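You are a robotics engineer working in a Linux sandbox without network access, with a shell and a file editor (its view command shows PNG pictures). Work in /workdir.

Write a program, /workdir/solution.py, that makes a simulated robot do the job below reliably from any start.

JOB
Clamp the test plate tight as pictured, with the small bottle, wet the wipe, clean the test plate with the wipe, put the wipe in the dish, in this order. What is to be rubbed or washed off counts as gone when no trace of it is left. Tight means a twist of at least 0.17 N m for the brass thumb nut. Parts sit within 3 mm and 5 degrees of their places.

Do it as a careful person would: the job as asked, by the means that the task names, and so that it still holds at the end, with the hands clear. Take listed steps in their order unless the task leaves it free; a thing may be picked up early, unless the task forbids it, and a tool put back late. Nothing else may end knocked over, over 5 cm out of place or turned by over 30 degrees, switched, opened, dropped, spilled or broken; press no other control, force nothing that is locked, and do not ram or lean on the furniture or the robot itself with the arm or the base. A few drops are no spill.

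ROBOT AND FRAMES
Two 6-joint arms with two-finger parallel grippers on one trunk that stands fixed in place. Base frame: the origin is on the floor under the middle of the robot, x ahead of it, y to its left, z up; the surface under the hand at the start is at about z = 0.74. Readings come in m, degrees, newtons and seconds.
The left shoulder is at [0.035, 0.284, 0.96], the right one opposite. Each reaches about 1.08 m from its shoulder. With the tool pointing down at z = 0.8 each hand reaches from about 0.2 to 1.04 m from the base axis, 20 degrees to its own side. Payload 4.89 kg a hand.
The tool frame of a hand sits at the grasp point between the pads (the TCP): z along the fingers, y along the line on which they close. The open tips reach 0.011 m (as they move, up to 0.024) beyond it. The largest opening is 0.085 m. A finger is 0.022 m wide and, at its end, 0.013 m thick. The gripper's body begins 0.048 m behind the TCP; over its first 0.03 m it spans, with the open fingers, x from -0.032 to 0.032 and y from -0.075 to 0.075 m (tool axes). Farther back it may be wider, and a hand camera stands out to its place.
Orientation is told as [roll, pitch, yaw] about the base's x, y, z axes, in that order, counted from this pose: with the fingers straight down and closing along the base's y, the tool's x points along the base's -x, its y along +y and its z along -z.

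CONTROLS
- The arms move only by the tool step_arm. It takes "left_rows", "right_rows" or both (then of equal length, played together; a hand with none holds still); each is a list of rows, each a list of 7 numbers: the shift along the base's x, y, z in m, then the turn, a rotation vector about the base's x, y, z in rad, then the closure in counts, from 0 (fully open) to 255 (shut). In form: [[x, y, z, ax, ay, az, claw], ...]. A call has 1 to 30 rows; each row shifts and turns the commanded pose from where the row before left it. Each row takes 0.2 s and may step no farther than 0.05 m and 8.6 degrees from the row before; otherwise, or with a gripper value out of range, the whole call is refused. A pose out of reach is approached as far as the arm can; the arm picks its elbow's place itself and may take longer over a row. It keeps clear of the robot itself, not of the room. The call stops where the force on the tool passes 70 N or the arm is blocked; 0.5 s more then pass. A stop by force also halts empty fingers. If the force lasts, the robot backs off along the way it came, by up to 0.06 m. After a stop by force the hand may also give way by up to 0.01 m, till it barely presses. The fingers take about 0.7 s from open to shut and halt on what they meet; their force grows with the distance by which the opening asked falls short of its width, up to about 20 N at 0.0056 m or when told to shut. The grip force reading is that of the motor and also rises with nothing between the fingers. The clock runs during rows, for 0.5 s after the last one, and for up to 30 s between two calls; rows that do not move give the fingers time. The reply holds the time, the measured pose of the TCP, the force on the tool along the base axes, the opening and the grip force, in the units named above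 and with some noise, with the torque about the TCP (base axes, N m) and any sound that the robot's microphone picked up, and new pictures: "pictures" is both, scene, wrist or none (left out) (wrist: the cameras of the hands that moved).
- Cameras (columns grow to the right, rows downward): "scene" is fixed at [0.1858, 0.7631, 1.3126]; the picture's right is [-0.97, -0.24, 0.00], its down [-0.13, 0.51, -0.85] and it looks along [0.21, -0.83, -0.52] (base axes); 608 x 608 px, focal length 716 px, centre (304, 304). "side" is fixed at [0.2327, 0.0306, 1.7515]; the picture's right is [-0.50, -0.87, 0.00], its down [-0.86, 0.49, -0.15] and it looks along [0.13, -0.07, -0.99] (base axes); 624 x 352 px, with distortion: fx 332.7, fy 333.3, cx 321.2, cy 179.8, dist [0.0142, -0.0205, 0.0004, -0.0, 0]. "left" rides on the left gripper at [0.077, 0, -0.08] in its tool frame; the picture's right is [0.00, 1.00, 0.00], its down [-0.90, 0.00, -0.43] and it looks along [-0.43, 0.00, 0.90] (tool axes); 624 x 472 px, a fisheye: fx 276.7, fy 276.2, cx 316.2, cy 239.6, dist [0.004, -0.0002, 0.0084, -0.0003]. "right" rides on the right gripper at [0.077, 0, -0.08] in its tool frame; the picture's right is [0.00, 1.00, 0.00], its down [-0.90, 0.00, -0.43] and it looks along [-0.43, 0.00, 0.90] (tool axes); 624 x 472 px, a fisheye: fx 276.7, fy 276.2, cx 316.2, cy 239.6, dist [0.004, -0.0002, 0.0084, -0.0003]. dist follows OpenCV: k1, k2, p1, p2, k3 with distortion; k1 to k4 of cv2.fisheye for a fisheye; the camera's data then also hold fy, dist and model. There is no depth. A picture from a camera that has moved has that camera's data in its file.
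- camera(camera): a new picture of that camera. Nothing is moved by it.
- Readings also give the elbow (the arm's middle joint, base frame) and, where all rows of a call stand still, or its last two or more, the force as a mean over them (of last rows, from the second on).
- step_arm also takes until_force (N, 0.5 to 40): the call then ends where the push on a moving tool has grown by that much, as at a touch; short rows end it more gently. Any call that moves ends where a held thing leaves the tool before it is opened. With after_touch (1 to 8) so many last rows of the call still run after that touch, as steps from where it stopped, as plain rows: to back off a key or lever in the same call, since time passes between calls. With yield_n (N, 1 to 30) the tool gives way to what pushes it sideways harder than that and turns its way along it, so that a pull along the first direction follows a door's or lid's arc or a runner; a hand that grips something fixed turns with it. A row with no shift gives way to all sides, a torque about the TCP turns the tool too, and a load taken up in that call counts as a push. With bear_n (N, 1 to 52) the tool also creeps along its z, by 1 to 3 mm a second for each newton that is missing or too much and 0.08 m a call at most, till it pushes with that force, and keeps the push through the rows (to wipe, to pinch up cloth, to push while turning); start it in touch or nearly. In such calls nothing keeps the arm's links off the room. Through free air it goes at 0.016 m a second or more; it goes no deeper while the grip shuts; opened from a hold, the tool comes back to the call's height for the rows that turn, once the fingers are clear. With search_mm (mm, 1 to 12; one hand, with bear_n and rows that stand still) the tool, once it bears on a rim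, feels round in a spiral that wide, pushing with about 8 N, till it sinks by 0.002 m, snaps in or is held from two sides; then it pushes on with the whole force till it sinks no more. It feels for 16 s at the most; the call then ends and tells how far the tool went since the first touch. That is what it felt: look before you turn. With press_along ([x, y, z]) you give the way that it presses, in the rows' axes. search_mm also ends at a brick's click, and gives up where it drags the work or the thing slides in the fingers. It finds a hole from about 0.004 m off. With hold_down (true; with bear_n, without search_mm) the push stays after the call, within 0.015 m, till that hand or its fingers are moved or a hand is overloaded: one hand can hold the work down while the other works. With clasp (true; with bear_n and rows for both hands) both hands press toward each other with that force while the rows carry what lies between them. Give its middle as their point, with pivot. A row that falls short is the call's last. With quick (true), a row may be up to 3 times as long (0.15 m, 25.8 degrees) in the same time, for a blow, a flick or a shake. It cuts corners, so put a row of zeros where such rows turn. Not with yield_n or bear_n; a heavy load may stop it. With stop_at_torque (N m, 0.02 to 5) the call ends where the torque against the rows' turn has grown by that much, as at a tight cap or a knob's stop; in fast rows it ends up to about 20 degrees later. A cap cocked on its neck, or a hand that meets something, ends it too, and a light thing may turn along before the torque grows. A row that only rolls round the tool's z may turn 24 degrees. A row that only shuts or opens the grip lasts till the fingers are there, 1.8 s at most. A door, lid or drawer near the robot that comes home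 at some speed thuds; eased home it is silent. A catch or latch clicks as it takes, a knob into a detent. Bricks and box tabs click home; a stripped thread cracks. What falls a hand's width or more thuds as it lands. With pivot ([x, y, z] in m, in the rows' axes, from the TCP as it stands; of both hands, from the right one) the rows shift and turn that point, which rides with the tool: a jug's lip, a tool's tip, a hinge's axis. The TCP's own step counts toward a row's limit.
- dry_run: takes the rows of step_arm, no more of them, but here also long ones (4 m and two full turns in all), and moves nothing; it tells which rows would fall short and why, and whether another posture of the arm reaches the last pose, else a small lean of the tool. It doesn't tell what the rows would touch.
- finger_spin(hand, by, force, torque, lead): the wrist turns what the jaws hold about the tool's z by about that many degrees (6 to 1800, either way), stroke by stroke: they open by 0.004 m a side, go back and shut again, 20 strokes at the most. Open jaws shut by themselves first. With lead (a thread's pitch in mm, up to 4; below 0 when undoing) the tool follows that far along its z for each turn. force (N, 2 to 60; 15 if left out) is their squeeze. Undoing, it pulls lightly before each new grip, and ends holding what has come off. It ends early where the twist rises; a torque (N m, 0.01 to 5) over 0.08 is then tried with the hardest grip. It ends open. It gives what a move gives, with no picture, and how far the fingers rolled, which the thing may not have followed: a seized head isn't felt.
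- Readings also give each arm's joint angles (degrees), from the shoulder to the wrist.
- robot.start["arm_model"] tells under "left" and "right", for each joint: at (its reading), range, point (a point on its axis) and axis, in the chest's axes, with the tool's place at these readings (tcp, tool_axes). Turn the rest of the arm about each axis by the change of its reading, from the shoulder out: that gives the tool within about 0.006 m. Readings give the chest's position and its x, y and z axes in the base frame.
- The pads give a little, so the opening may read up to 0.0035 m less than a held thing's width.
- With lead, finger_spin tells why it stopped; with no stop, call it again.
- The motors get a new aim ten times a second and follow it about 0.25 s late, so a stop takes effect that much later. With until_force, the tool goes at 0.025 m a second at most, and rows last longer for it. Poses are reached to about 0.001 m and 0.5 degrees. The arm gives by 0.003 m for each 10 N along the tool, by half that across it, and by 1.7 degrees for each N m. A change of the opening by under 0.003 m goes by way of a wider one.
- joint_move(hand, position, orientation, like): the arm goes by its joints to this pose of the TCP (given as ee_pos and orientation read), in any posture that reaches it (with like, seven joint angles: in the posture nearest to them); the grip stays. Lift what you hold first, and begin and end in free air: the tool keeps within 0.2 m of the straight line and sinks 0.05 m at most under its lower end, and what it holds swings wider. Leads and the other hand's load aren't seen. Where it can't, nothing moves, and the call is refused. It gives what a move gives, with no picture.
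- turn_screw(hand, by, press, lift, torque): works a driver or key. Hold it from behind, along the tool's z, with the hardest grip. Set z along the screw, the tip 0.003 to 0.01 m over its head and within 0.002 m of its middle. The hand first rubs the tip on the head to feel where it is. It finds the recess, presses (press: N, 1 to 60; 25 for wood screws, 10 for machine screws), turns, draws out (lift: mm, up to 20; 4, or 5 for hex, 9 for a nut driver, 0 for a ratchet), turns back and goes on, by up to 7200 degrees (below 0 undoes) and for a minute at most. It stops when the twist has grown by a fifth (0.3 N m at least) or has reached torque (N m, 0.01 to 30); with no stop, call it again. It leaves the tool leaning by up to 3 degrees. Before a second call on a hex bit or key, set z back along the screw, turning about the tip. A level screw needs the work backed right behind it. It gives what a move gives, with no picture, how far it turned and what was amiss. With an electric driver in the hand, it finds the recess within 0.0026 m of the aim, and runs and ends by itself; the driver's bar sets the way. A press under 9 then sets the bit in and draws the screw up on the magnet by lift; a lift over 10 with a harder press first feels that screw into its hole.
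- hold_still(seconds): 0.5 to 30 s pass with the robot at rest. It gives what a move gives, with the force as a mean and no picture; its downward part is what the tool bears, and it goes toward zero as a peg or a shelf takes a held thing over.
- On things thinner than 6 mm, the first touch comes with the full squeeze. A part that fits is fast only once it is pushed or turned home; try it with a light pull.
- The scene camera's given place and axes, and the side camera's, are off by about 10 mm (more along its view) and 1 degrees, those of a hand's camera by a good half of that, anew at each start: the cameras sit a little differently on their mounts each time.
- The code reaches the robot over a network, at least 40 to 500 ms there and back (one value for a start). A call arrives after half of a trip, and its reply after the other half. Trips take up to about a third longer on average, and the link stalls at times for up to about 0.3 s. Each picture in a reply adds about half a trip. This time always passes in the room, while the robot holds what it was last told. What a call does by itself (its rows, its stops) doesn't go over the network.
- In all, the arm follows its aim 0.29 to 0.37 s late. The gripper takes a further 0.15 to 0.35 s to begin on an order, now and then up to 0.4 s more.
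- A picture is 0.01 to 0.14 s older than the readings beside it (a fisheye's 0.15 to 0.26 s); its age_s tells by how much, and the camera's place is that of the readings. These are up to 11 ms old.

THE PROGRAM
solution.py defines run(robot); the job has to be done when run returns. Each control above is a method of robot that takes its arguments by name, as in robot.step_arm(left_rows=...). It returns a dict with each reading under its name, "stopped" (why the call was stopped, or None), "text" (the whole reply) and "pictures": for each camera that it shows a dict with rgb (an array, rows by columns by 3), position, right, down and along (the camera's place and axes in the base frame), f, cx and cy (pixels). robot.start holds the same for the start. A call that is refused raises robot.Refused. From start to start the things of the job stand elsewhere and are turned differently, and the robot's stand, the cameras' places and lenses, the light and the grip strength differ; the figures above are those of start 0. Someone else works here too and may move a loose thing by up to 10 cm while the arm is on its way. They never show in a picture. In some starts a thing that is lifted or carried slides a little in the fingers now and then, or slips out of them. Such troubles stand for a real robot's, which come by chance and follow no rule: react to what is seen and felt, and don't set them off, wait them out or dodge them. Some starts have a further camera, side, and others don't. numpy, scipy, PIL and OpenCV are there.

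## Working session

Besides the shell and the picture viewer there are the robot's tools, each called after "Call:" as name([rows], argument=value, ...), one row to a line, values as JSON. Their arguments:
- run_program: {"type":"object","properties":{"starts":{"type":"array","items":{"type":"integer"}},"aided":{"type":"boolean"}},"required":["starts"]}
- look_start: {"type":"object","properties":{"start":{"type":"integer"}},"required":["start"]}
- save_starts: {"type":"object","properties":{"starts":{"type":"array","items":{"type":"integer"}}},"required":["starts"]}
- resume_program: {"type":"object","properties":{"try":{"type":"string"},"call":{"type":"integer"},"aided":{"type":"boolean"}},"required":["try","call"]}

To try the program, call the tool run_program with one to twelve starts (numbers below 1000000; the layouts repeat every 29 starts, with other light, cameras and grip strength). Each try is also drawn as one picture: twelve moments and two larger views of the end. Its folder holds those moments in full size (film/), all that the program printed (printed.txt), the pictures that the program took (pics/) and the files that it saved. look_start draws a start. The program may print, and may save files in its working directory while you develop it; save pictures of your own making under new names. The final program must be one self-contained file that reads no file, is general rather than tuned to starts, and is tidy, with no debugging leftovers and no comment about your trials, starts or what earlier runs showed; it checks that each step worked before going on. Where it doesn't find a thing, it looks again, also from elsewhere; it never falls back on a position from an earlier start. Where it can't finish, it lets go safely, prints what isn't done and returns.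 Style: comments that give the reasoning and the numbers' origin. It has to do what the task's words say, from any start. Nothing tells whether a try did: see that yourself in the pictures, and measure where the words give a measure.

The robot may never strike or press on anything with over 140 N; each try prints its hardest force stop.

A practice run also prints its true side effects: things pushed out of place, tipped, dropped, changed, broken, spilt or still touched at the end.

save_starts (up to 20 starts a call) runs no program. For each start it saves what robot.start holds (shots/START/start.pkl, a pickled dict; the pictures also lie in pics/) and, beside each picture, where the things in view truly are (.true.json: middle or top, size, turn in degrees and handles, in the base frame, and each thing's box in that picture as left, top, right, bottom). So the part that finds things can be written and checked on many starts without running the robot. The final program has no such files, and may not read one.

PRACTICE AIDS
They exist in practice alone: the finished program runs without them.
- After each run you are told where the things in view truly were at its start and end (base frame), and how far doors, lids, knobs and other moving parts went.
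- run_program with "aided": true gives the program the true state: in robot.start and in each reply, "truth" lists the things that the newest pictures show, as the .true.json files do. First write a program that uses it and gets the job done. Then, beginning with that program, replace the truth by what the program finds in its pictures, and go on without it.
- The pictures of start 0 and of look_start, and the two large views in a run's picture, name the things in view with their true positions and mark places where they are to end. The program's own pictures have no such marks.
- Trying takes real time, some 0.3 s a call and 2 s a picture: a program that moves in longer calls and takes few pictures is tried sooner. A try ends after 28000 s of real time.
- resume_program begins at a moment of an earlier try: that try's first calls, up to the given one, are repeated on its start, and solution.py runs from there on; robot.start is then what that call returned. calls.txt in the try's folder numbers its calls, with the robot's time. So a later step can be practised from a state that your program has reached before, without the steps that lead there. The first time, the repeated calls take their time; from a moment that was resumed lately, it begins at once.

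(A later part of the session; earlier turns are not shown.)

View /workdir/pics/m.png

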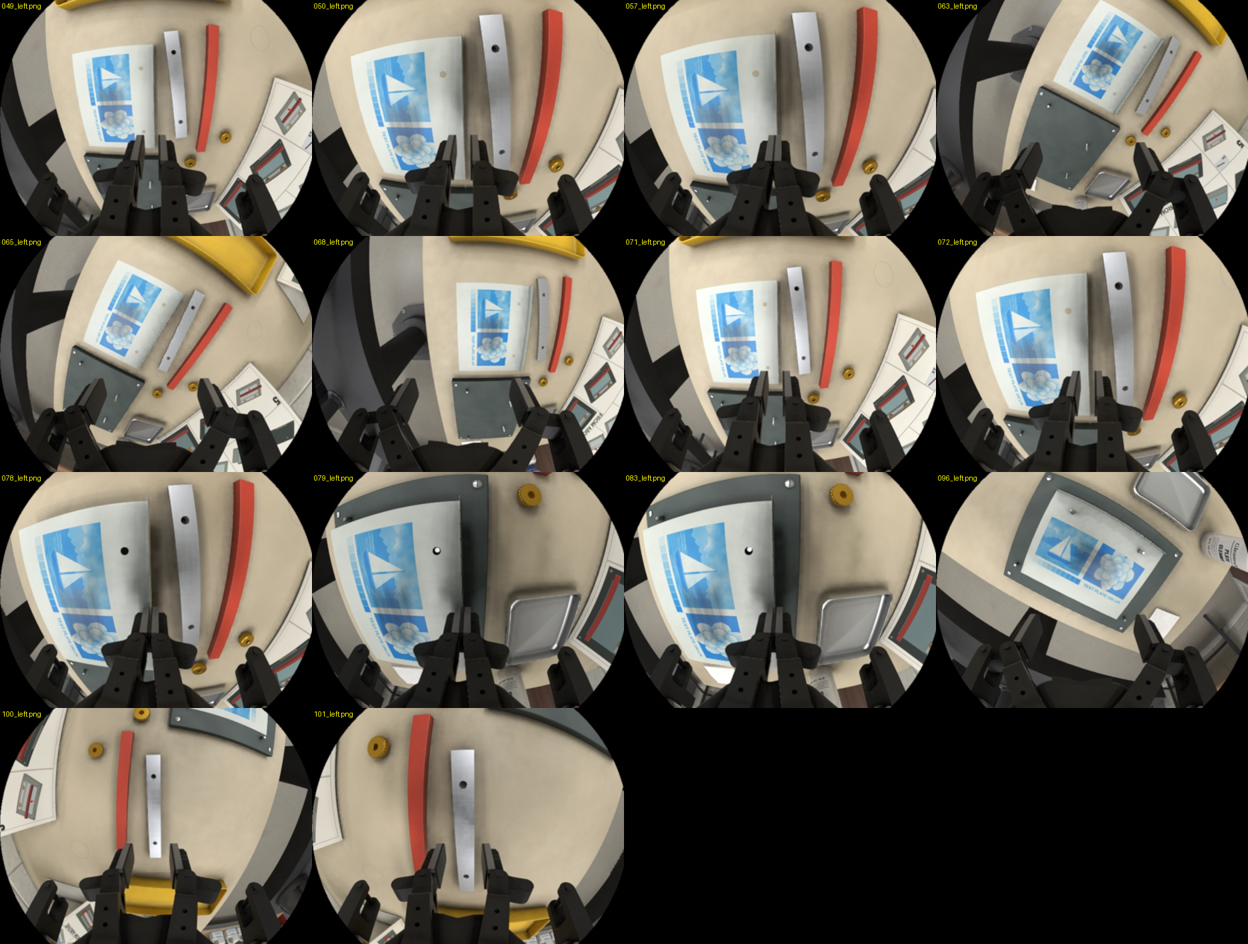

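Call:
run_program(starts=[512,513,514,515,516,517,518,519,520,521,522,523], aided=false)

```text
start 512: the program ran to its end; ended at 921 s after 261 calls; force stops 0; side effects: none; picture: runs/066_start512/film.png
truly, at the start (base frame, m): test plate middle [0.401, 0.243, 0.749], turned -94.0 degrees; head clamp bar middle [0.553, 0.217, 0.746], turned -95.0 degrees; tail clamp bar middle [0.677, 0.124, 0.747], turned -100.0 degrees; brass thumb nut middle [0.638, 0.329, 0.747], turned 178.0 degrees; brass thumb nut middle [0.601, 0.057, 0.747], turned 167.0 degrees; small bottle middle [0.489, -0.292, 0.813], turned -50.0 degrees; wipe middle [0.402, -0.26, 0.743]; waste top [0.63, -0.206, 0.744], turned 67.0 degrees; small bottle flip lid middle [0.513, -0.273, 0.902], turned to 130.0 degrees (shut 0.0, open 140.0); small bottle cap middle [0.489, -0.292, 0.88], turned -50.0 degrees; scrap tray middle [0.502, 0.455, 0.757], turned -90.0 degrees; keeper cap middle [0.502, 0.59, 0.874], turned -90.0 degrees; dish middle [0.63, -0.206, 0.751], turned 67.0 degrees; leaflet middle [0.839, 0.006, 0.873], turned -85.0 degrees; gum pipe middle [0.502, 0.695, 0.853], turned -90.0 degrees; steel roller middle [0.502, 0.695, 0.819], turned -90.0 degrees
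truly, at the end (base frame, m): test plate middle [0.453, -0.05, 0.765], turned -90.0 degrees; head clamp bar middle [0.507, -0.051, 0.763], turned -90.0 degrees; tail clamp bar middle [0.389, -0.05, 0.764], turned -90.0 degrees; brass thumb nut middle [0.506, -0.11, 0.777], turned -59.0 degrees; brass thumb nut middle [0.506, 0.01, 0.777], turned -40.0 degrees; small bottle middle [0.504, -0.293, 0.813], turned -51.0 degrees; wipe middle [0.63, -0.205, 0.747]; waste top [0.63, -0.206, 0.744], turned 67.0 degrees; keeper cap middle [0.502, 0.59, 0.874], turned -90.0 degrees; gum pipe middle [0.502, 0.695, 0.853], turned -90.0 degrees; steel roller middle [0.502, 0.695, 0.819], turned -90.0 degrees; small bottle cap middle [0.504, -0.293, 0.88], turned -51.0 degrees; small bottle flip lid middle [0.528, -0.273, 0.902], turned to 130.1 degrees (shut 0.0, open 140.0); new blue roller middle [0.502, 0.695, 0.786], turned -90.0 degrees; scrap tray middle [0.502, 0.455, 0.757], turned -90.0 degrees
truly, parts that move: small bottle flip lid turns from 0 (shut) to 140 (open) degrees: 130 at the start, 130 to 130.1 on the way, 130.1 at the end
Done.

start 513: the program ran to its end; ended at 1056 s after 283 calls; force stops 0; side effects: none; picture: runs/066_start513/film.png
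truly, at the start (base frame, m): test plate middle [0.559, 0.239, 0.749], turned 176.0 degrees; head clamp bar middle [0.765, 0.273, 0.746], turned -78.0 degrees; tail clamp bar middle [0.703, 0.211, 0.747], turned -91.0 degrees; brass thumb nut middle [0.786, 0.032, 0.747], turned 18.0 degrees; brass thumb nut middle [0.622, -0.258, 0.747], turned 174.0 degrees; small bottle middle [0.755, -0.305, 0.813], turned -121.0 degrees; wipe middle [0.502, -0.26, 0.743]; waste top [0.727, -0.144, 0.744], turned 6.0 degrees; small bottle cap middle [0.755, -0.305, 0.88], turned -121.0 degrees; small bottle flip lid middle [0.781, -0.321, 0.902], turned to 130.0 degrees (shut 0.0, open 140.0); dish middle [0.727, -0.144, 0.751], turned 6.0 degrees; scrap tray middle [0.602, 0.455, 0.757], turned -90.0 degrees; keeper cap middle [0.602, 0.59, 0.874], turned -90.0 degrees; leaflet middle [0.945, -0.032, 0.873], turned -99.0 degrees
truly, at the end (base frame, m): test plate middle [0.553, -0.051, 0.765], turned -90.0 degrees; head clamp bar middle [0.605, -0.05, 0.763], turned -90.0 degrees; tail clamp bar middle [0.489, -0.05, 0.764], turned -90.0 degrees; brass thumb nut middle [0.606, 0.01, 0.777], turned 167.0 degrees; brass thumb nut middle [0.606, -0.11, 0.777], turned -37.0 degrees; small bottle middle [0.757, -0.306, 0.813], turned -122.0 degrees; wipe middle [0.725, -0.146, 0.747]; waste top [0.727, -0.144, 0.744], turned 6.0 degrees; keeper cap middle [0.602, 0.59, 0.874], turned -90.0 degrees; gum pipe middle [0.602, 0.695, 0.853], turned -90.0 degrees; steel roller middle [0.602, 0.695, 0.819], turned -90.0 degrees; new blue roller middle [0.602, 0.695, 0.786], turned -90.0 degrees
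truly, parts that move: small bottle flip lid turns from 0 (shut) to 140 (open) degrees: 130 at the start, 130 to 130.1 on the way, 130.1 at the end
Done.

start 514: the program ran to its end; ended at 939 s after 257 calls; force stops 0; side effects: none; picture: runs/066_start514/film.png
truly, at the start (base frame, m): test plate middle [0.756, 0.245, 0.749], turned -130.0 degrees; head clamp bar middle [0.828, 0.133, 0.746], turned 50.0 degrees; tail clamp bar middle [0.799, 0.029, 0.747], turned -136.0 degrees; brass thumb nut middle [0.493, -0.137, 0.747], turned -118.0 degrees; brass thumb nut middle [0.778, -0.083, 0.747], turned 90.0 degrees; small bottle middle [0.493, -0.259, 0.813], turned -113.0 degrees; wipe middle [0.383, -0.115, 0.743]; waste top [0.635, -0.207, 0.744], turned -131.0 degrees; small bottle flip lid middle [0.522, -0.271, 0.902], turned to 130.0 degrees (shut 0.0, open 140.0); small bottle cap middle [0.493, -0.259, 0.88], turned -113.0 degrees; leaflet middle [0.857, -0.237, 0.873], turned -137.0 degrees; dish middle [0.635, -0.207, 0.751], turned -131.0 degrees; scrap tray middle [0.96, 0.32, 0.757], turned -135.0 degrees; keeper cap middle [1.055, 0.416, 0.874], turned -135.0 degrees
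truly, at the end (base frame, m): test plate middle [0.567, -0.002, 0.765], turned -135.0 degrees; head clamp bar middle [0.605, -0.04, 0.763], turned 45.0 degrees; tail clamp bar middle [0.523, 0.043, 0.764], turned -135.0 degrees; brass thumb nut middle [0.563, -0.082, 0.777], turned -8.0 degrees; brass thumb nut middle [0.648, 0.003, 0.777], turned 65.0 degrees; small bottle middle [0.493, -0.26, 0.813], turned -113.0 degrees; wipe middle [0.636, -0.206, 0.747]; waste top [0.635, -0.207, 0.744], turned -131.0 degrees; small bottle flip lid middle [0.521, -0.272, 0.902], turned to 130.1 degrees (shut 0.0, open 140.0); small bottle cap middle [0.493, -0.26, 0.88], turned -113.0 degrees
truly, parts that move: small bottle flip lid turns from 0 (shut) to 140 (open) degrees: 130 at the start, 130 to 130.1 on the way, 130.1 at the end; light switch rocker turns from -7 (shut) to 7 (open) degrees: 7 at the start, 7 to 7 on the way, 7 at the end
Done.

start 515: the program ran to its end; ended at 976 s after 291 calls; force stops 0; side effects: none; picture: runs/066_start515/film.png
truly, at the start (base frame, m): test plate middle [0.436, 0.281, 0.749], turned -94.0 degrees; head clamp bar middle [0.554, 0.316, 0.746], turned -86.0 degrees; tail clamp bar middle [0.603, 0.164, 0.747], turned -92.0 degrees; brass thumb nut middle [0.65, 0.231, 0.747], turned -103.0 degrees; brass thumb nut middle [0.668, 0.041, 0.747], turned 135.0 degrees; small bottle middle [0.484, -0.214, 0.813], turned 20.0 degrees; wipe middle [0.402, -0.21, 0.743]; waste top [0.635, -0.116, 0.744], turned -91.0 degrees; small bottle flip lid middle [0.474, -0.185, 0.902], turned to 130.0 degrees (shut 0.0, open 140.0); small bottle cap middle [0.484, -0.214, 0.88], turned 20.0 degrees;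 dish middle [0.635, -0.116, 0.751], turned -91.0 degrees; scrap tray middle [0.502, 0.505, 0.757], turned -90.0 degrees; leaflet middle [0.83, 0.108, 0.873], turned -94.0 degrees; keeper cap middle [0.502, 0.64, 0.874], turned -90.0 degrees
truly, at the end (base frame, m): test plate middle [0.453, 0.0, 0.765], turned -90.0 degrees; head clamp bar middle [0.506, -0.001, 0.763], turned -90.0 degrees; tail clamp bar middle [0.389, 0.0, 0.764], turned 90.0 degrees; brass thumb nut middle [0.506, -0.06, 0.777], turned 38.0 degrees; brass thumb nut middle [0.506, 0.06, 0.777], turned -71.0 degrees; small bottle middle [0.514, -0.213, 0.813], turned 19.0 degrees; wipe middle [0.631, -0.117, 0.746]; waste top [0.635, -0.116, 0.744], turned -91.0 degrees; keeper cap middle [0.502, 0.64, 0.874], turned -90.0 degrees; gum pipe middle [0.502, 0.745, 0.853], turned -90.0 degrees; steel roller middle [0.502, 0.745, 0.819], turned -90.0 degrees; scrap tray middle [0.502, 0.505, 0.757], turned -90.0 degrees; keeper cap middle [0.502, 0.85, 0.874], turned -90.0 degrees; new blue roller middle [0.502, 0.745, 0.786], turned -90.0 degrees; small bottle cap middle [0.514, -0.213, 0.88], turned 19.0 degrees
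truly, parts that move: small bottle flip lid turns from 0 (shut) to 140 (open) degrees: 130 at the start, 130 to 130 on the way, 130 at the end
Trouble: stopped in row 11 (left hand): the held thing left the tool; the commanded pose is now the measured one
Done.

start 516: the program ran to its end; ended at 931 s after 269 calls; force stops 0; side effects: none; picture: runs/066_start516/film.png
truly, at the start (base frame, m): test plate middle [0.332, 0.296, 0.749], turned -94.0 degrees; head clamp bar middle [0.461, 0.299, 0.746], turned -83.0 degrees; tail clamp bar middle [0.555, 0.095, 0.747], turned 85.0 degrees; brass thumb nut middle [0.541, 0.261, 0.747], turned 65.0 degrees; brass thumb nut middle [0.49, 0.077, 0.747], turned -31.0 degrees; small bottle middle [0.399, -0.24, 0.813], turned 6.0 degrees; wipe middle [0.302, -0.21, 0.743]; waste top [0.537, -0.11, 0.744], turned -90.0 degrees; small bottle flip lid middle [0.395, -0.209, 0.902], turned to 130.0 degrees (shut 0.0, open 140.0); small bottle cap middle [0.399, -0.24, 0.88], turned 6.0 degrees; dish middle [0.537, -0.11, 0.751], turned -90.0 degrees; leaflet middle [0.739, 0.002, 0.873], turned -90.0 degrees; scrap tray middle [0.402, 0.505, 0.757], turned -90.0 degrees; keeper cap middle [0.402, 0.64, 0.874], turned -90.0 degrees; gum pipe middle [0.402, 0.745, 0.853], turned -90.0 degrees
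truly, at the end (base frame, m): test plate middle [0.353, 0.0, 0.765], turned -90.0 degrees; head clamp bar middle [0.407, 0.0, 0.763], turned -90.0 degrees; tail clamp bar middle [0.289, 0.0, 0.764], turned -90.0 degrees; brass thumb nut middle [0.406, -0.06, 0.777], turned -173.0 degrees; brass thumb nut middle [0.406, 0.06, 0.777], turned 138.0 degrees; small bottle middle [0.414, -0.24, 0.813], turned 6.0 degrees; wipe middle [0.537, -0.109, 0.747]; waste top [0.537, -0.11, 0.744], turned -90.0 degrees; keeper cap middle [0.402, 0.64, 0.874], turned -90.0 degrees; gum pipe middle [0.402, 0.745, 0.853], turned -90.0 degrees; steel roller middle [0.402, 0.745, 0.819], turned -90.0 degrees; scrap tray middle [0.402, 0.505, 0.757], turned -90.0 degrees; small bottle cap middle [0.414, -0.24, 0.88], turned 6.0 degrees; new blue roller middle [0.402, 0.745, 0.786], turned -90.0 degrees; small bottle flip lid middle [0.411, -0.21, 0.902], turned to 130.1 degrees (shut 0.0, open 140.0)
truly, parts that move: small bottle flip lid turns from 0 (shut) to 140 (open) degrees: 130 at the start, 130 to 130.1 on the way, 130.1 at the end
Trouble: the plate is not where it was
Done.

start 517: the program ran to its end; ended at 925 s after 281 calls; force stops 0; side effects: none; picture: runs/066_start517/film.png
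truly, at the start (base frame, m): test plate middle [0.376, 0.171, 0.749], turned -99.0 degrees; head clamp bar middle [0.509, 0.204, 0.746], turned -87.0 degrees; tail clamp bar middle [0.554, 0.164, 0.747], turned -89.0 degrees; brass thumb nut middle [0.544, -0.122, 0.747], turned -89.0 degrees; brass thumb nut middle [0.609, 0.098, 0.747], turned -125.0 degrees; small bottle middle [0.61, -0.151, 0.813], turned -149.0 degrees; wipe middle [0.352, -0.31, 0.743]; waste top [0.573, -0.292, 0.744], turned -90.0 degrees; small bottle flip lid middle [0.626, -0.177, 0.902], turned to 130.0 degrees (shut 0.0, open 140.0); small bottle cap middle [0.61, -0.151, 0.88], turned -149.0 degrees; dish middle [0.573, -0.292, 0.751], turned -90.0 degrees; keeper cap middle [0.452, 0.54, 0.874], turned -90.0 degrees; scrap tray middle [0.452, 0.405, 0.757], turned -90.0 degrees; leaflet middle [0.787, -0.133, 0.873], turned -85.0 degrees; gum pipe middle [0.452, 0.645, 0.853], turned -90.0 degrees
truly, at the end (base frame, m): test plate middle [0.403, -0.1, 0.765], turned -90.0 degrees; head clamp bar middle [0.457, -0.101, 0.763], turned -90.0 degrees; tail clamp bar middle [0.339, -0.1, 0.764], turned -90.0 degrees; brass thumb nut middle [0.456, -0.04, 0.777], turned 54.0 degrees; brass thumb nut middle [0.456, -0.16, 0.777], turned 24.0 degrees; small bottle middle [0.609, -0.148, 0.813], turned -149.0 degrees; wipe middle [0.574, -0.291, 0.747]; waste top [0.573, -0.292, 0.744], turned -90.0 degrees; keeper cap middle [0.452, 0.54, 0.874], turned -90.0 degrees; gum pipe middle [0.452, 0.645, 0.853], turned -90.0 degrees; keeper cap middle [0.452, 0.75, 0.874], turned -90.0 degrees; steel roller middle [0.452, 0.645, 0.819], turned -90.0 degrees; new blue roller middle [0.452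, 0.645, 0.786], turned -90.0 degrees; scrap tray middle [0.452, 0.405, 0.757], turned -90.0 degrees
truly, parts that move: small bottle flip lid turns from 0 (shut) to 140 (open) degrees: 130 at the start, 130 to 130.1 on the way, 130.1 at the end
Done.

start 518: the program ran to its end; ended at 1002 s after 308 calls; force stops 0; side effects: none; picture: runs/066_start518/film.png
truly, at the start (base frame, m): test plate middle [0.358, 0.343, 0.749], turned 95.0 degrees; head clamp bar middle [0.481, 0.343, 0.746], turned -93.0 degrees; tail clamp bar middle [0.538, 0.349, 0.747], turned 92.0 degrees; brass thumb nut middle [0.636, 0.22, 0.747], turned -7.0 degrees; brass thumb nut middle [0.6, -0.009, 0.747], turned 21.0 degrees; small bottle middle [0.527, 0.004, 0.813], turned 113.0 degrees; wipe middle [0.352, -0.16, 0.743]; waste top [0.574, -0.148, 0.744], turned -3.0 degrees; small bottle flip lid middle [0.499, -0.008, 0.902], turned to 130.0 degrees (shut 0.0, open 140.0); small bottle cap middle [0.527, 0.004, 0.88], turned 113.0 degrees; keeper cap middle [0.452, 0.69, 0.874], turned -90.0 degrees; dish middle [0.574, -0.148, 0.751], turned -3.0 degrees; scrap tray middle [0.452, 0.555, 0.757], turned -90.0 degrees; leaflet middle [0.788, 0.038, 0.873], turned -89.0 degrees; gum pipe middle [0.452, 0.795, 0.853], turned -90.0 degrees; steel roller middle [0.452, 0.795, 0.819], turned -90.0 degrees
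truly, at the end (base frame, m): test plate middle [0.402, 0.05, 0.765], turned -90.0 degrees; head clamp bar middle [0.456, 0.05, 0.763], turned 90.0 degrees; tail clamp bar middle [0.339, 0.05, 0.764], turned 90.0 degrees; brass thumb nut middle [0.456, -0.01, 0.777], turned 123.0 degrees; brass thumb nut middle [0.456, 0.11, 0.777], turned -118.0 degrees; small bottle middle [0.557, 0.003, 0.813], turned 113.0 degrees; wipe middle [0.568, -0.151, 0.746]; waste top [0.574, -0.148, 0.744], turned -3.0 degrees; keeper cap middle [0.452, 0.69, 0.874], turned -90.0 degrees; gum pipe middle [0.452, 0.795, 0.853], turned -90.0 degrees; scrap tray middle [0.452, 0.555, 0.757], turned -90.0 degrees; steel roller middle [0.452, 0.795, 0.819], turned -90.0 degrees; new blue roller middle [0.452, 0.795, 0.786], turned -90.0 degrees
truly, parts that move: small bottle flip lid turns from 0 (shut) to 140 (open) degrees: 130 at the start, 130 to 130.1 on the way, 130.1 at the end
Done.

start 519: the program ran to its end; ended at 883 s after 258 calls; force stops 0; side effects: none; picture: runs/066_start519/film.png
truly, at the start (base frame, m): test plate middle [0.405, 0.235, 0.749], turned -84.0 degrees; head clamp bar middle [0.545, 0.264, 0.746], turned -85.0 degrees; tail clamp bar middle [0.598, 0.196, 0.747], turned -86.0 degrees; brass thumb nut middle [0.703, 0.177, 0.747], turned -20.0 degrees; brass thumb nut middle [0.665, 0.069, 0.747], turned -15.0 degrees; small bottle middle [0.488, -0.24, 0.813], turned -164.0 degrees; wipe middle [0.402, -0.26, 0.743]; waste top [0.62, -0.191, 0.744], turned -113.0 degrees; small bottle flip lid middle [0.496, -0.269, 0.902], turned to 130.0 degrees (shut 0.0, open 140.0); small bottle cap middle [0.488, -0.24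, 0.88], turned -164.0 degrees; keeper cap middle [0.502, 0.59, 0.874], turned -90.0 degrees; dish middle [0.62, -0.191, 0.751], turned -113.0 degrees; scrap tray middle [0.502, 0.455, 0.757], turned -90.0 degrees; leaflet middle [0.791, 0.695, 0.873], turned -90.0 degrees; leaflet middle [0.85, -0.087, 0.873], turned -82.0 degrees; gum pipe middle [0.502, 0.695, 0.853], turned -90.0 degrees
truly, at the end (base frame, m): test plate middle [0.452, -0.051, 0.765], turned -90.0 degrees; head clamp bar middle [0.505, -0.05, 0.763], turned -90.0 degrees; tail clamp bar middle [0.389, -0.05, 0.764], turned -90.0 degrees; brass thumb nut middle [0.506, -0.11, 0.777], turned -52.0 degrees; brass thumb nut middle [0.506, 0.01, 0.777], turned 140.0 degrees; small bottle middle [0.504, -0.266, 0.813], turned -162.0 degrees; wipe middle [0.616, -0.194, 0.747]; waste top [0.62, -0.192, 0.744], turned -113.0 degrees; keeper cap middle [0.502, 0.59, 0.874], turned -90.0 degrees; gum pipe middle [0.502, 0.695, 0.853], turned -90.0 degrees; small bottle flip lid middle [0.513, -0.295, 0.902], turned to 130.1 degrees (shut 0.0, open 140.0); steel roller middle [0.502, 0.695, 0.819], turned -90.0 degrees; keeper cap middle [0.502, 0.8, 0.874], turned -90.0 degrees; small bottle cap middle [0.504, -0.266, 0.88], turned -162.0 degrees; new blue roller middle [0.502, 0.695, 0.786], turned -90.0 degrees; scrap tray middle [0.502, 0.455, 0.757], turned -90.0 degrees
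truly, parts that move: small bottle flip lid turns from 0 (shut) to 140 (open) degrees: 130 at the start, 130 to 130.1 on the way, 130.1 at the end
Done.

start 520: the program ran to its end; ended at 1018 s after 280 calls; force stops 0; side effects: none; picture: runs/066_start520/film.png
truly, at the start (base frame, m): test plate middle [0.623, 0.221, 0.749], turned 98.0 degrees; head clamp bar middle [0.761, 0.265, 0.746], turned -93.0 degrees; tail clamp bar middle [0.834, 0.186, 0.747], turned -101.0 degrees; brass thumb nut middle [0.8, 0.006, 0.747], turned -165.0 degrees; brass thumb nut middle [0.645, -0.324, 0.747], turned 47.0 degrees; small bottle middle [0.771, -0.318, 0.813], turned 76.0 degrees; wipe middle [0.602, -0.26, 0.743]; waste top [0.812, -0.196, 0.744], turned -100.0 degrees; small bottle flip lid middle [0.741, -0.311, 0.902], turned to 130.0 degrees (shut 0.0, open 140.0); small bottle cap middle [0.771, -0.318, 0.88], turned 76.0 degrees; dish middle [0.812, -0.196, 0.751], turned -100.0 degrees; keeper cap middle [0.702, 0.59, 0.874], turned -90.0 degrees; scrap tray middle [0.702, 0.455, 0.757], turned -90.0 degrees
truly, at the end (base frame, m): test plate middle [0.653, -0.05, 0.765], turned -90.0 degrees; head clamp bar middle [0.706, -0.05, 0.763], turned -91.0 degrees; tail clamp bar middle [0.589, -0.05, 0.764], turned -90.0 degrees; brass thumb nut middle [0.706, 0.01, 0.777], turned -13.0 degrees; brass thumb nut middle [0.706, -0.11, 0.777], turned 172.0 degrees; small bottle middle [0.771, -0.319, 0.813], turned 77.0 degrees; wipe middle [0.814, -0.194, 0.746]; waste top [0.812, -0.196, 0.744], turned -100.0 degrees; keeper cap middle [0.702, 0.59, 0.874], turned -90.0 degrees
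truly, parts that move: small bottle flip lid turns from 0 (shut) to 140 (open) degrees: 130 at the start, 130 to 130.1 on the way, 130.1 at the end
Trouble: the plate is not where it was
Done.

start 521: the program ran to its end; ended at 612 s after 144 calls; force stops 0; side effects: none; picture: runs/066_start521/film.png
truly, at the start (base frame, m): test plate middle [0.745, 0.237, 0.749], turned -133.0 degrees; head clamp bar middle [0.853, 0.171, 0.746], turned -134.0 degrees; tail clamp bar middle [0.784, 0.008, 0.747], turned -142.0 degrees; brass thumb nut middle [0.716, -0.148, 0.747], turned 45.0 degrees; brass thumb nut middle [0.865, -0.021, 0.747], turned 17.0 degrees; small bottle middle [0.466, -0.19, 0.813], turned -81.0 degrees; wipe middle [0.383, -0.115, 0.743]; waste top [0.575, -0.248, 0.744], turned -138.0 degrees; small bottle flip lid middle [0.496, -0.185, 0.902], turned to 130.0 degrees (shut 0.0, open 140.0); small bottle cap middle [0.466, -0.19, 0.88], turned -81.0 degrees; dish middle [0.575, -0.248, 0.751], turned -138.0 degrees
truly, at the end (base frame, m): test plate middle [0.567, -0.002, 0.765], turned -135.0 degrees; head clamp bar middle [0.853, 0.171, 0.746], turned -134.0 degrees; tail clamp bar middle [0.784, 0.008, 0.747], turned -142.0 degrees; brass thumb nut middle [0.716, -0.148, 0.747], turned 45.0 degrees; brass thumb nut middle [0.865, -0.021, 0.747], turned 17.0 degrees; small bottle middle [0.466, -0.19, 0.813], turned -81.0 degrees; wipe middle [0.383, -0.115, 0.743]; waste top [0.575, -0.248, 0.744], turned -138.0 degrees
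truly, parts that move: small bottle flip lid turns from 0 (shut) to 140 (open) degrees: 130 at the start, 130 to 130 on the way, 130 at the end
Trouble: the plate is not where it was
Trouble: the plate is not where it was
Trouble: the plate is not where it was
Trouble: the plate is not where it was
Trouble: the plate is not where it was
Trouble: the plate is not where it was
Trouble: the plate is not where it was
Trouble: the plate is not where it was
Trouble: the plate is not where it was
Trouble: the plate is not where it was
Not done: put the plate on the studs; put the silver bar on; tighten the left nut; tighten the right nut; click the red bar on; wet the wipe; clean the plate; put the wipe in the dish; see that the red bar still holds

start 522: the program ran to its end; ended at 1398 s after 406 calls; force stops 0; side effects: none; picture: runs/066_start522/film.png
truly, at the start (base frame, m): test plate middle [0.33, 0.16, 0.749], turned 85.0 degrees; head clamp bar middle [0.457, 0.247, 0.746], turned 83.0 degrees; tail clamp bar middle [0.585, 0.179, 0.747], turned 88.0 degrees; brass thumb nut middle [0.523, -0.235, 0.747], turned -43.0 degrees; brass thumb nut middle [0.567, 0.025, 0.747], turned -173.0 degrees; small bottle middle [0.377, -0.248, 0.813], turned -88.0 degrees; wipe middle [0.302, -0.26, 0.743]; waste top [0.534, -0.128, 0.744], turned -86.0 degrees; small bottle flip lid middle [0.408, -0.247, 0.902], turned to 130.0 degrees (shut 0.0, open 140.0); small bottle cap middle [0.377, -0.248, 0.88], turned -88.0 degrees; leaflet middle [0.74, -0.086, 0.873], turned -89.0 degrees; dish middle [0.534, -0.128, 0.751], turned -86.0 degrees; scrap tray middle [0.402, 0.455, 0.757], turned -90.0 degrees
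truly, at the end (base frame, m): test plate middle [0.353, -0.049, 0.765], turned -90.0 degrees; head clamp bar middle [0.406, -0.051, 0.763], turned 90.0 degrees; tail clamp bar middle [0.289, -0.05, 0.764], turned 90.0 degrees; brass thumb nut middle [0.406, -0.11, 0.777], turned 129.0 degrees; brass thumb nut middle [0.406, 0.01, 0.777], turned 114.0 degrees; small bottle middle [0.377, -0.248, 0.813], turned -94.0 degrees; wipe middle [0.534, -0.128, 0.746]; waste top [0.534, -0.128, 0.744], turned -86.0 degrees; small bottle flip lid middle [0.408, -0.25, 0.902], turned to 130.2 degrees (shut 0.0, open 140.0); small bottle cap middle [0.377, -0.248, 0.88], turned -94.0 degrees; scrap tray middle [0.402, 0.455, 0.757], turned -90.0 degrees
truly, parts that move: small bottle flip lid turns from 0 (shut) to 140 (open) degrees: 130 at the start, 130 to 130.2 on the way, 130.2 at the end
Trouble: stopped in row 9 (right hand): the held thing left the tool; the commanded pose is now the measured one
Done.

start 523: the program ran to its end; ended at 911 s after 296 calls; force stops 0; side effects: none; picture: runs/066_start523/film.png
truly, at the start (base frame, m): test plate middle [0.402, 0.211, 0.749], turned -93.0 degrees; head clamp bar middle [0.563, 0.244, 0.746], turned 109.0 degrees; tail clamp bar middle [0.699, 0.198, 0.747], turned -91.0 degrees; brass thumb nut middle [0.695, -0.011, 0.747], turned 131.0 degrees; brass thumb nut middle [0.471, -0.256, 0.747], turned -116.0 degrees; small bottle middle [0.545, -0.263, 0.813], turned 15.0 degrees; wipe middle [0.402, -0.26, 0.743]; waste top [0.655, -0.15, 0.744], turned -90.0 degrees; small bottle flip lid middle [0.537, -0.233, 0.902], turned to 130.0 degrees (shut 0.0, open 140.0); small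 bottle cap middle [0.545, -0.263, 0.88], turned 15.0 degrees; dish middle [0.655, -0.15, 0.751], turned -90.0 degrees; leaflet middle [0.837, -0.074, 0.873], turned -88.0 degrees; keeper cap middle [0.502, 0.59, 0.874], turned -90.0 degrees; scrap tray middle [0.502, 0.455, 0.757], turned -90.0 degrees
truly, at the end (base frame, m): test plate middle [0.453, -0.05, 0.765], turned -90.0 degrees; head clamp bar middle [0.507, -0.05, 0.763], turned 90.0 degrees; tail clamp bar middle [0.389, -0.05, 0.764], turned -90.0 degrees; brass thumb nut middle [0.506, 0.01, 0.777], turned 131.0 degrees; brass thumb nut middle [0.506, -0.11, 0.777], turned -161.0 degrees; small bottle middle [0.549, -0.264, 0.813], turned 10.0 degrees; wipe middle [0.655, -0.151, 0.746]; waste top [0.655, -0.15, 0.744], turned -90.0 degrees; keeper cap middle [0.502, 0.59, 0.874], turned -90.0 degrees; gum pipe middle [0.502, 0.695, 0.853], turned -90.0 degrees; steel roller middle [0.502, 0.695, 0.819], turned -90.0 degrees; new blue roller middle [0.502, 0.695, 0.786], turned -90.0 degrees; small bottle cap middle [0.549, -0.264, 0.88], turned 10.0 degrees; scrap tray middle [0.502, 0.455, 0.757], turned -90.0 degrees; small bottle flip lid middle [0.544, -0.233, 0.902], turned to 130.1 degrees (shut 0.0, open 140.0)
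truly, parts that move: small bottle flip lid turns from 0 (shut) to 140 (open) degrees: 130 at the start, 130 to 130.1 on the way, 130.1 at the end
Done.
```

```bash
cd /workdir; ls runs/066_start521/pics/*.png | xargs -n1 basename | tr '\n' ' '; sed -n 1020,1262p solution.py
```

```text
000_left.png 000_right.png 000_scene.png 000_side.png 001_right.png 002_left.png 006_right.png 008_right.png 010_right.png 013_right.png 015_right.png 018_right.png 020_right.png 023_right.png 027_left.png 029_left.png 032_left.png 034_left.png 037_left.png 039_left.png 042_left.png 045_left.png 048_left.png 049_left.png 056_left.png 057_left.png 074_left.png 079_left.png 081_left.png 083_left.png 087_left.png 091_left.png 093_left.png 095_left.png 099_left.png 103_left.png 105_left.png 107_left.png 110_left.png 113_left.png 116_left.png 118_left.png 121_left.png 124_left.png 126_left.png 129_left.png 132_left.png 135_left.png 137_left.png 141_left.png 145_left.png 148_left.png 150_left.png 153_left.png 156_left.png 159_left.png 161_left.png 163_left.png 166_left.png 169_left.png 171_left.png 173_left.png 176_left.png 
    def look(self, *poses, **options):
        """A picture from the working hand, after it has gone through these poses."""
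        self.hand.move(*poses or [self.hand.pose], look=True, **options)
        return self.last_view()

    def last_view(self):
        view = self.hand.view()
        view.balance(self.base.frame)
        return view

    def look_down(self, F, height, hands=None):
        """A picture of a spot from the given height over it, with the hand turned as little as may be."""
        options, blocks = [], self.blocks()
        for hand, yaw, more in itertools.product(hands or self.hands, range(-180, 180, 30), (0, 0.05, 0.1, 0.15)):
            # The camera sits 0.077 m behind the TCP and the fingers hide what lies ahead of it.
            pose = pose_of(frame(*F[:3, 3], yaw) @ frame(0.03, 0, height + more))
            if self.room_at([pose], gripper_balls(0.085), blocks) > 0.015:
                # An arm stretched so far that it can't rise may be shut in behind the bottle.
                cost = abs(wrap(yaw - hand.pose[3])) / 720 + 4 * more
                options += [(cost, hand, [[pose, at_height(pose, max(pose[2], HIGH))]], None),
                            (cost + 2, hand, [[pose]], None)]
        legs, _ = self.choose(options)
        if legs is None:
            raise Trouble("no place to look from")
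        self.travel(legs[0][0], claw=0, look=True)
        return self.last_view()

    def find_base(self):
        """Find the base in pictures from high up, before the table's colour is known."""
        views = []
        for x, y in ((0.42, 0.22), (0.58, 0.2), (0.4, 0.32)):
            for hand in self.hands:
                hand.move(at_height(hand.pose, 1.1), np.array([x, y * hand.sign, 1.1, 0, 0]), claw=0, look=True)
                views.append(hand.view())
                views[-1].table_colour = np.percentile(views[-1].rgb.mean(2)[views[-1].free_pixels() > 0], 85)
            for score, F in likely_places(self.base, views, (frame(z=TABLE), (0.15, 0.95), (-0.45, 0.45)), [], 0.008):
                # The floor beside the table is dark too, but it has no such edges.
                F, quality = best_fit(fit(self.base.edges, F, [view], [0.03, 0.03, 0.02, 0, 0, 0.1], 0.02)
                                      for view in views)
                if score > 0.3 and quality > 0.6:
                    # The studs are on the side away from the robot.
                    self.base.frame = frame(*F[:2, 3], TABLE, wrap(yaw_of(F), 180))
                    for view in views:
                        view.balance(self.base.frame)
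                    return views
        raise Trouble("the base is not to be seen")

    def survey(self, hand):
        """Pictures of the whole work place; the first ones of a hand also calibrate its camera."""
        self.use(hand)
        views, s = [], hand.sign
        for x, y, z, yaw in ((0.05, 0.22, 0.26, 0), (0.16, 0.15, 0.29, 0), (0.03, -0.04, 0.24, -80),
                             (0.05, 0, 0.24, 0), (0.03, 0.04, 0.24, 80)):
            blur = self.whim * self.dice.uniform(-0.05, 0.05, 2)
            pose = pose_of(self.on_base(x + blur[0], y * s + blur[1], z, yaw * s))
            if self.choose([(0, hand, [[pose]], None)])[0]:
                self.travel(pose, claw=0, look=True)
                views.append(self.last_view())
        if not views:
            raise Trouble("no place to look from")
        if hand.base is None:
            self.calibrate(views, 0.025)
        return views

    def calibrate(self, views, reach):
        """Fit the camera's mount, given to about 6 mm and 0.6 degrees, together with the base's place."""
        # The camera's given place is off against the tool's reading by a constant 1 mm or so.
        # Turning the hand tells that from its lever; the ridge term holds both where it hasn't turned.
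        A = np.concatenate([np.c_[view.hand_frame[:2, :2], np.eye(2)] for view in views])
        b = np.concatenate([(view.given - view.hand_frame @ frame(-0.077))[:2, 3] for view in views])
        self.hand.bias = np.linalg.solve(A.T @ A + 0.003 * np.eye(4), A.T @ b)[2:]
        spread = [0.05, 0.05, 0, 0, 0, 0.2] + [0.01] * 3 + [0.02] * 3
        F, before = self.base.frame, self.hand.mount
        for window in (reach, 0.002):
            F, quality = fit(self.base.edges, F, views, spread, window, self.blockers(self.base, BASE_TOP))
        if quality < 0.7:
            self.hand.mount = before
            raise Trouble("the base's edges don't fit the pictures")
        self.hand.base = self.base.frame = F

    def nut_at(self, F, other_than=None):
        """Whether a nut is known to be at this frame; the two look alike."""
        return any(nut is not other_than and nut.frame is not None and apart(F, nut.frame) < 0.022 for nut in self.nuts)

    def find(self, thing, views, near=None, least=0.0):
        """Search the views for a thing, on the table and on the base, everywhere or near a frame.

        Its frame becomes None unless a find has more merit than least; a clear one has 0.6 to 0.95.
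        """
        results = []
        for level in (0, BASE_TOP):
            limits = np.array([(-0.18, 0.38), (-0.42, 0.5)] if level == 0 else [(-0.2, 0.2), (-0.24, 0.24)])
            if near is not None:
                middle, reach = local(self.base.frame, near[:3, 3])[:2, None], 0.12 + thing.size[0] / 2
                limits = np.clip(limits, middle - reach, middle + reach)
            if np.diff(limits).min() > 0.03 and (level == 0 or max(results)[0] < 0.6):
                # A plate that is wedged under the base sinks out of sight up to 0.1 m from it.
                beside_base = (lambda x, y: (abs(x) < 0.2) & (abs(y) < 0.235)) if thing is self.plate else None
                merit, F = search(thing, views, (self.on_base(0, 0, level), *limits), self.blockers(thing, level),
                                  doubtful=None if level else beside_base)
                if F is not None and not (thing in self.nuts and self.nut_at(F, thing)):
                    # What lies on the base has its middle over it.
                    if level == 0 or np.all(abs(local(self.base.frame, F[:3, 3])) < self.base.size / 2 + 0.01):
                        results.append((merit, level, F))
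            results.append((least, -1 - level, None))
        merit, _, thing.frame = max(results, key=lambda result: result[0])

    def nut_fits(self, nut, views, near):
        """Merits, postures and frames of a nut on the table, the wipe, the plate or a bar, or leaning on one."""
        for level in (0, 0.004, PLATE_TOP, NUT_SEAT):
            area, blockers = (near @ frame(z=level), (-0.03, 0.03), (-0.03, 0.03)), self.blockers(nut, level)
            score, start = likely_places(nut, views, area, blockers, 0.002)[0]
            if score < 0.35 or self.nut_at(start):
                continue
            for posture, model in nut.models.items():
                if posture == "aslant":
                    # Resting on the edges of both its collar and its disc, it leans by 42 degrees.
                    fits = [fit(model.edges, start @ frame(z=0.0115, yaw=yaw, pitch=42) @ frame(z=-0.0091), views,
                                [0.004] * 3 + [0.2, 0.02], 0.005, blockers) for yaw in range(0, 360, 30)]
                else:
                    fits = [model.settle(start @ frame(yaw=yaw), views, blockers, 0.005)
                            for yaw in range(0, model.period or 1, 30)]
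                F, quality = best_fit(fits)
                yield quality, posture, F
                # More freedom lets a wrong posture fit too, so it counts for less.
                spread = [0.005] * 3 + [0.3, 0.3, 0.2 * bool(model.period)]
                F, quality = fit(model.edges, F, views, spread, 0.004, blockers)
                if posture in ("upright", "aslant"):
                    posture = "upright" if F[2, 2] > 0.95 else "aslant"
                yield 0.8 * quality, posture, F

    def long_fits(self, thing, views, near):
        """Merits, postures and frames of the plate or a bar at any height and lean."""
        blockers = self.bottle.blocks()
        for level in (0, 0.008, PLATE_TOP, 0.026, 0.034):
            area = near @ frame(z=level), (-0.2, 0.2), (-0.2, 0.2)
            places = likely_places(thing.models.get("on its side", thing), views, area, blockers, 0.004)
            starts = area[0], places[0][1], places[1][1]
            for start, (posture, model) in itertools.product(starts, thing.models.items()):
                F, quality = fit(model.edges, start, views[:1], [0.01, 0.01, 0.005, 0.1, 0.1, 0.1], 0.008, blockers)
                for reach in (0.008, 0.003):
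                    F, quality = fit(model.edges, F, views, [0.01, 0.01, 0.005, 0.1, 0.1, 0.1], reach, blockers)
                    if quality < 0.3:
                        break
                # With a false roll, a bar on its side and a flat one have much the same outline.  A bar
                # on its back has the edges of an upright one and the sockets besides.
                roll = abs(F[2, 1]) * (thing is not self.plate)
                yield (quality - 0.5 * roll) * (1.2 if posture == "on its back" else 1), posture, F

    def examine(self, part, near):
        """Measure a part near a frame from three sides.  If it has dropped, it may lean or have rolled over."""
        # Nothing else has the colour of brass, whereas long edges are common.
        height, fits, least = (0.09, self.nut_fits, 0.3) if part in self.nuts else (0.2, self.long_fits, 0.58)
        near = frame(*near[:2, 3], TABLE, yaw_of(near))
        views = [self.look_down(near @ frame(yaw=turn) @ frame(0.06), height) for turn in (0, 120, 240)]
        if part is self.plate:
            self.find(part, views, near)
        _, posture, F = max([(least, "upright", part.frame), *fits(part, views, near)], key=lambda found: found[0])
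        part.assume(posture, F)

    def find_again(self, thing, views, near=None):
        """Search the views for a thing.  What can roll over is examined wherever its colour shows."""
        if len(thing.models) == 1:
            return self.find(thing, views, near)
        area = self.on_base(0, 0, 0.008), (-0.18, 0.38), (-0.42, 0.45)
        others = [block for nut in self.nuts for block in nut.blocks()]
        for score, F in likely_places(thing.models.get("on its side", thing), views, area, others, 0.003):
            if score > 0.12 and thing.frame is None:
                self.examine(thing, F)

    def locate(self, *things):
        """Make sure that the places of these things are known, with new surveys if need be."""
        views = []
        for thing in self.things:
            if thing.frame is None and thing.hint is not None:
                near, thing.hint = thing.hint, None
                if thing in (self.plate, self.head_bar, self.tail_bar):
                    self.examine(thing, near)
                else:
                    self.find_again(thing, [self.look_down(near, 0.26)], near)
        for hand in sorted(self.hands, key=lambda hand: hand is not self.hand):
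            if any(thing.frame is None for thing in things):
                views += self.survey(hand)
                for thing in self.things:
                    if thing.frame is None:
                        self.find_again(thing, views)
        for thing in things:
            if thing.frame is None:
                raise Trouble(f"the {thing.name} is not to be seen")

    def check(self, thing, view, leeway=0.008, least=0.55):
        """Measure a thing again in a close picture; it is a trouble if it isn't where it was."""
        before = thing.frame
        F, quality = thing.settle(before, [view], self.blockers(thing, before[2, 3] - TABLE))
        # A thing that has gone fits by 0.2 at most.  But the plate's print offers many false edges,
        # and of the dish's shiny rim half may not show.
        if quality > {self.plate: 0.75, self.dish: 0.3}.get(thing, 0.5):
            thing.frame = F
        else:
            self.find(thing, [view], before, least)
        if thing.frame is None:
            thing.lose(before)
        if thing.frame is None or apart(thing.frame, before) > leeway:
            raise Trouble(f"the {thing.name} is not where it was")
        if thing is not self.bottle:
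            # Keep calling the same end x, so that a planned grip stays the same.
            turn = wrap(yaw_of(thing.frame) - yaw_of(before))
            thing.frame = thing.frame @ frame(yaw=(wrap(turn, thing.period) if thing.period else 0) - turn)
            if abs(wrap(yaw_of(thing.frame) - yaw_of(before))) > 6:
                raise Trouble(f"the {thing.name} has been turned")

    def look_at(self, thing, height, hands=None):
        """Measure a thing from above, where it is best seen; gives the picture."""
        self.locate(thing)
        view = self.look_down(thing.frame, height, hands)
        self.check(thing, view, 0.05)
        return view

    def get_acquainted(self):
        """Find the base, calibrate both cameras and find all loose things."""
        views = self.find_base()
        self.hand = self.hands[1]
        for hand in self.hands:
            own = self.survey(hand)
            if self.bottle.frame is None:
                self.find(self.bottle, own + [view for view in views if view.hand is hand])
            if self.bottle.frame is not None:
                # Views from close by pin down the camera's shift, which far ones mix up with its turn.
                for y, yaw in ((0.03, 70), (0.03, -70), (0, 0)):
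                    pose = pose_of(self.on_base(0, y, 0.1, yaw * hand.sign))
                    if self.room_at([pose], gripper_balls(0.085), self.blocks()) > 0.04:
                        if self.choose([(0, hand, [[pose]], None)])[0]:
                            self.travel(pose, look=True)
                            own.append(self.last_view())
                self.calibrate(own, 0.002)
            views += own
        for thing in self.things:
            thing.frame = None
        for thing in self.things:
            self.find(thing, views)
```

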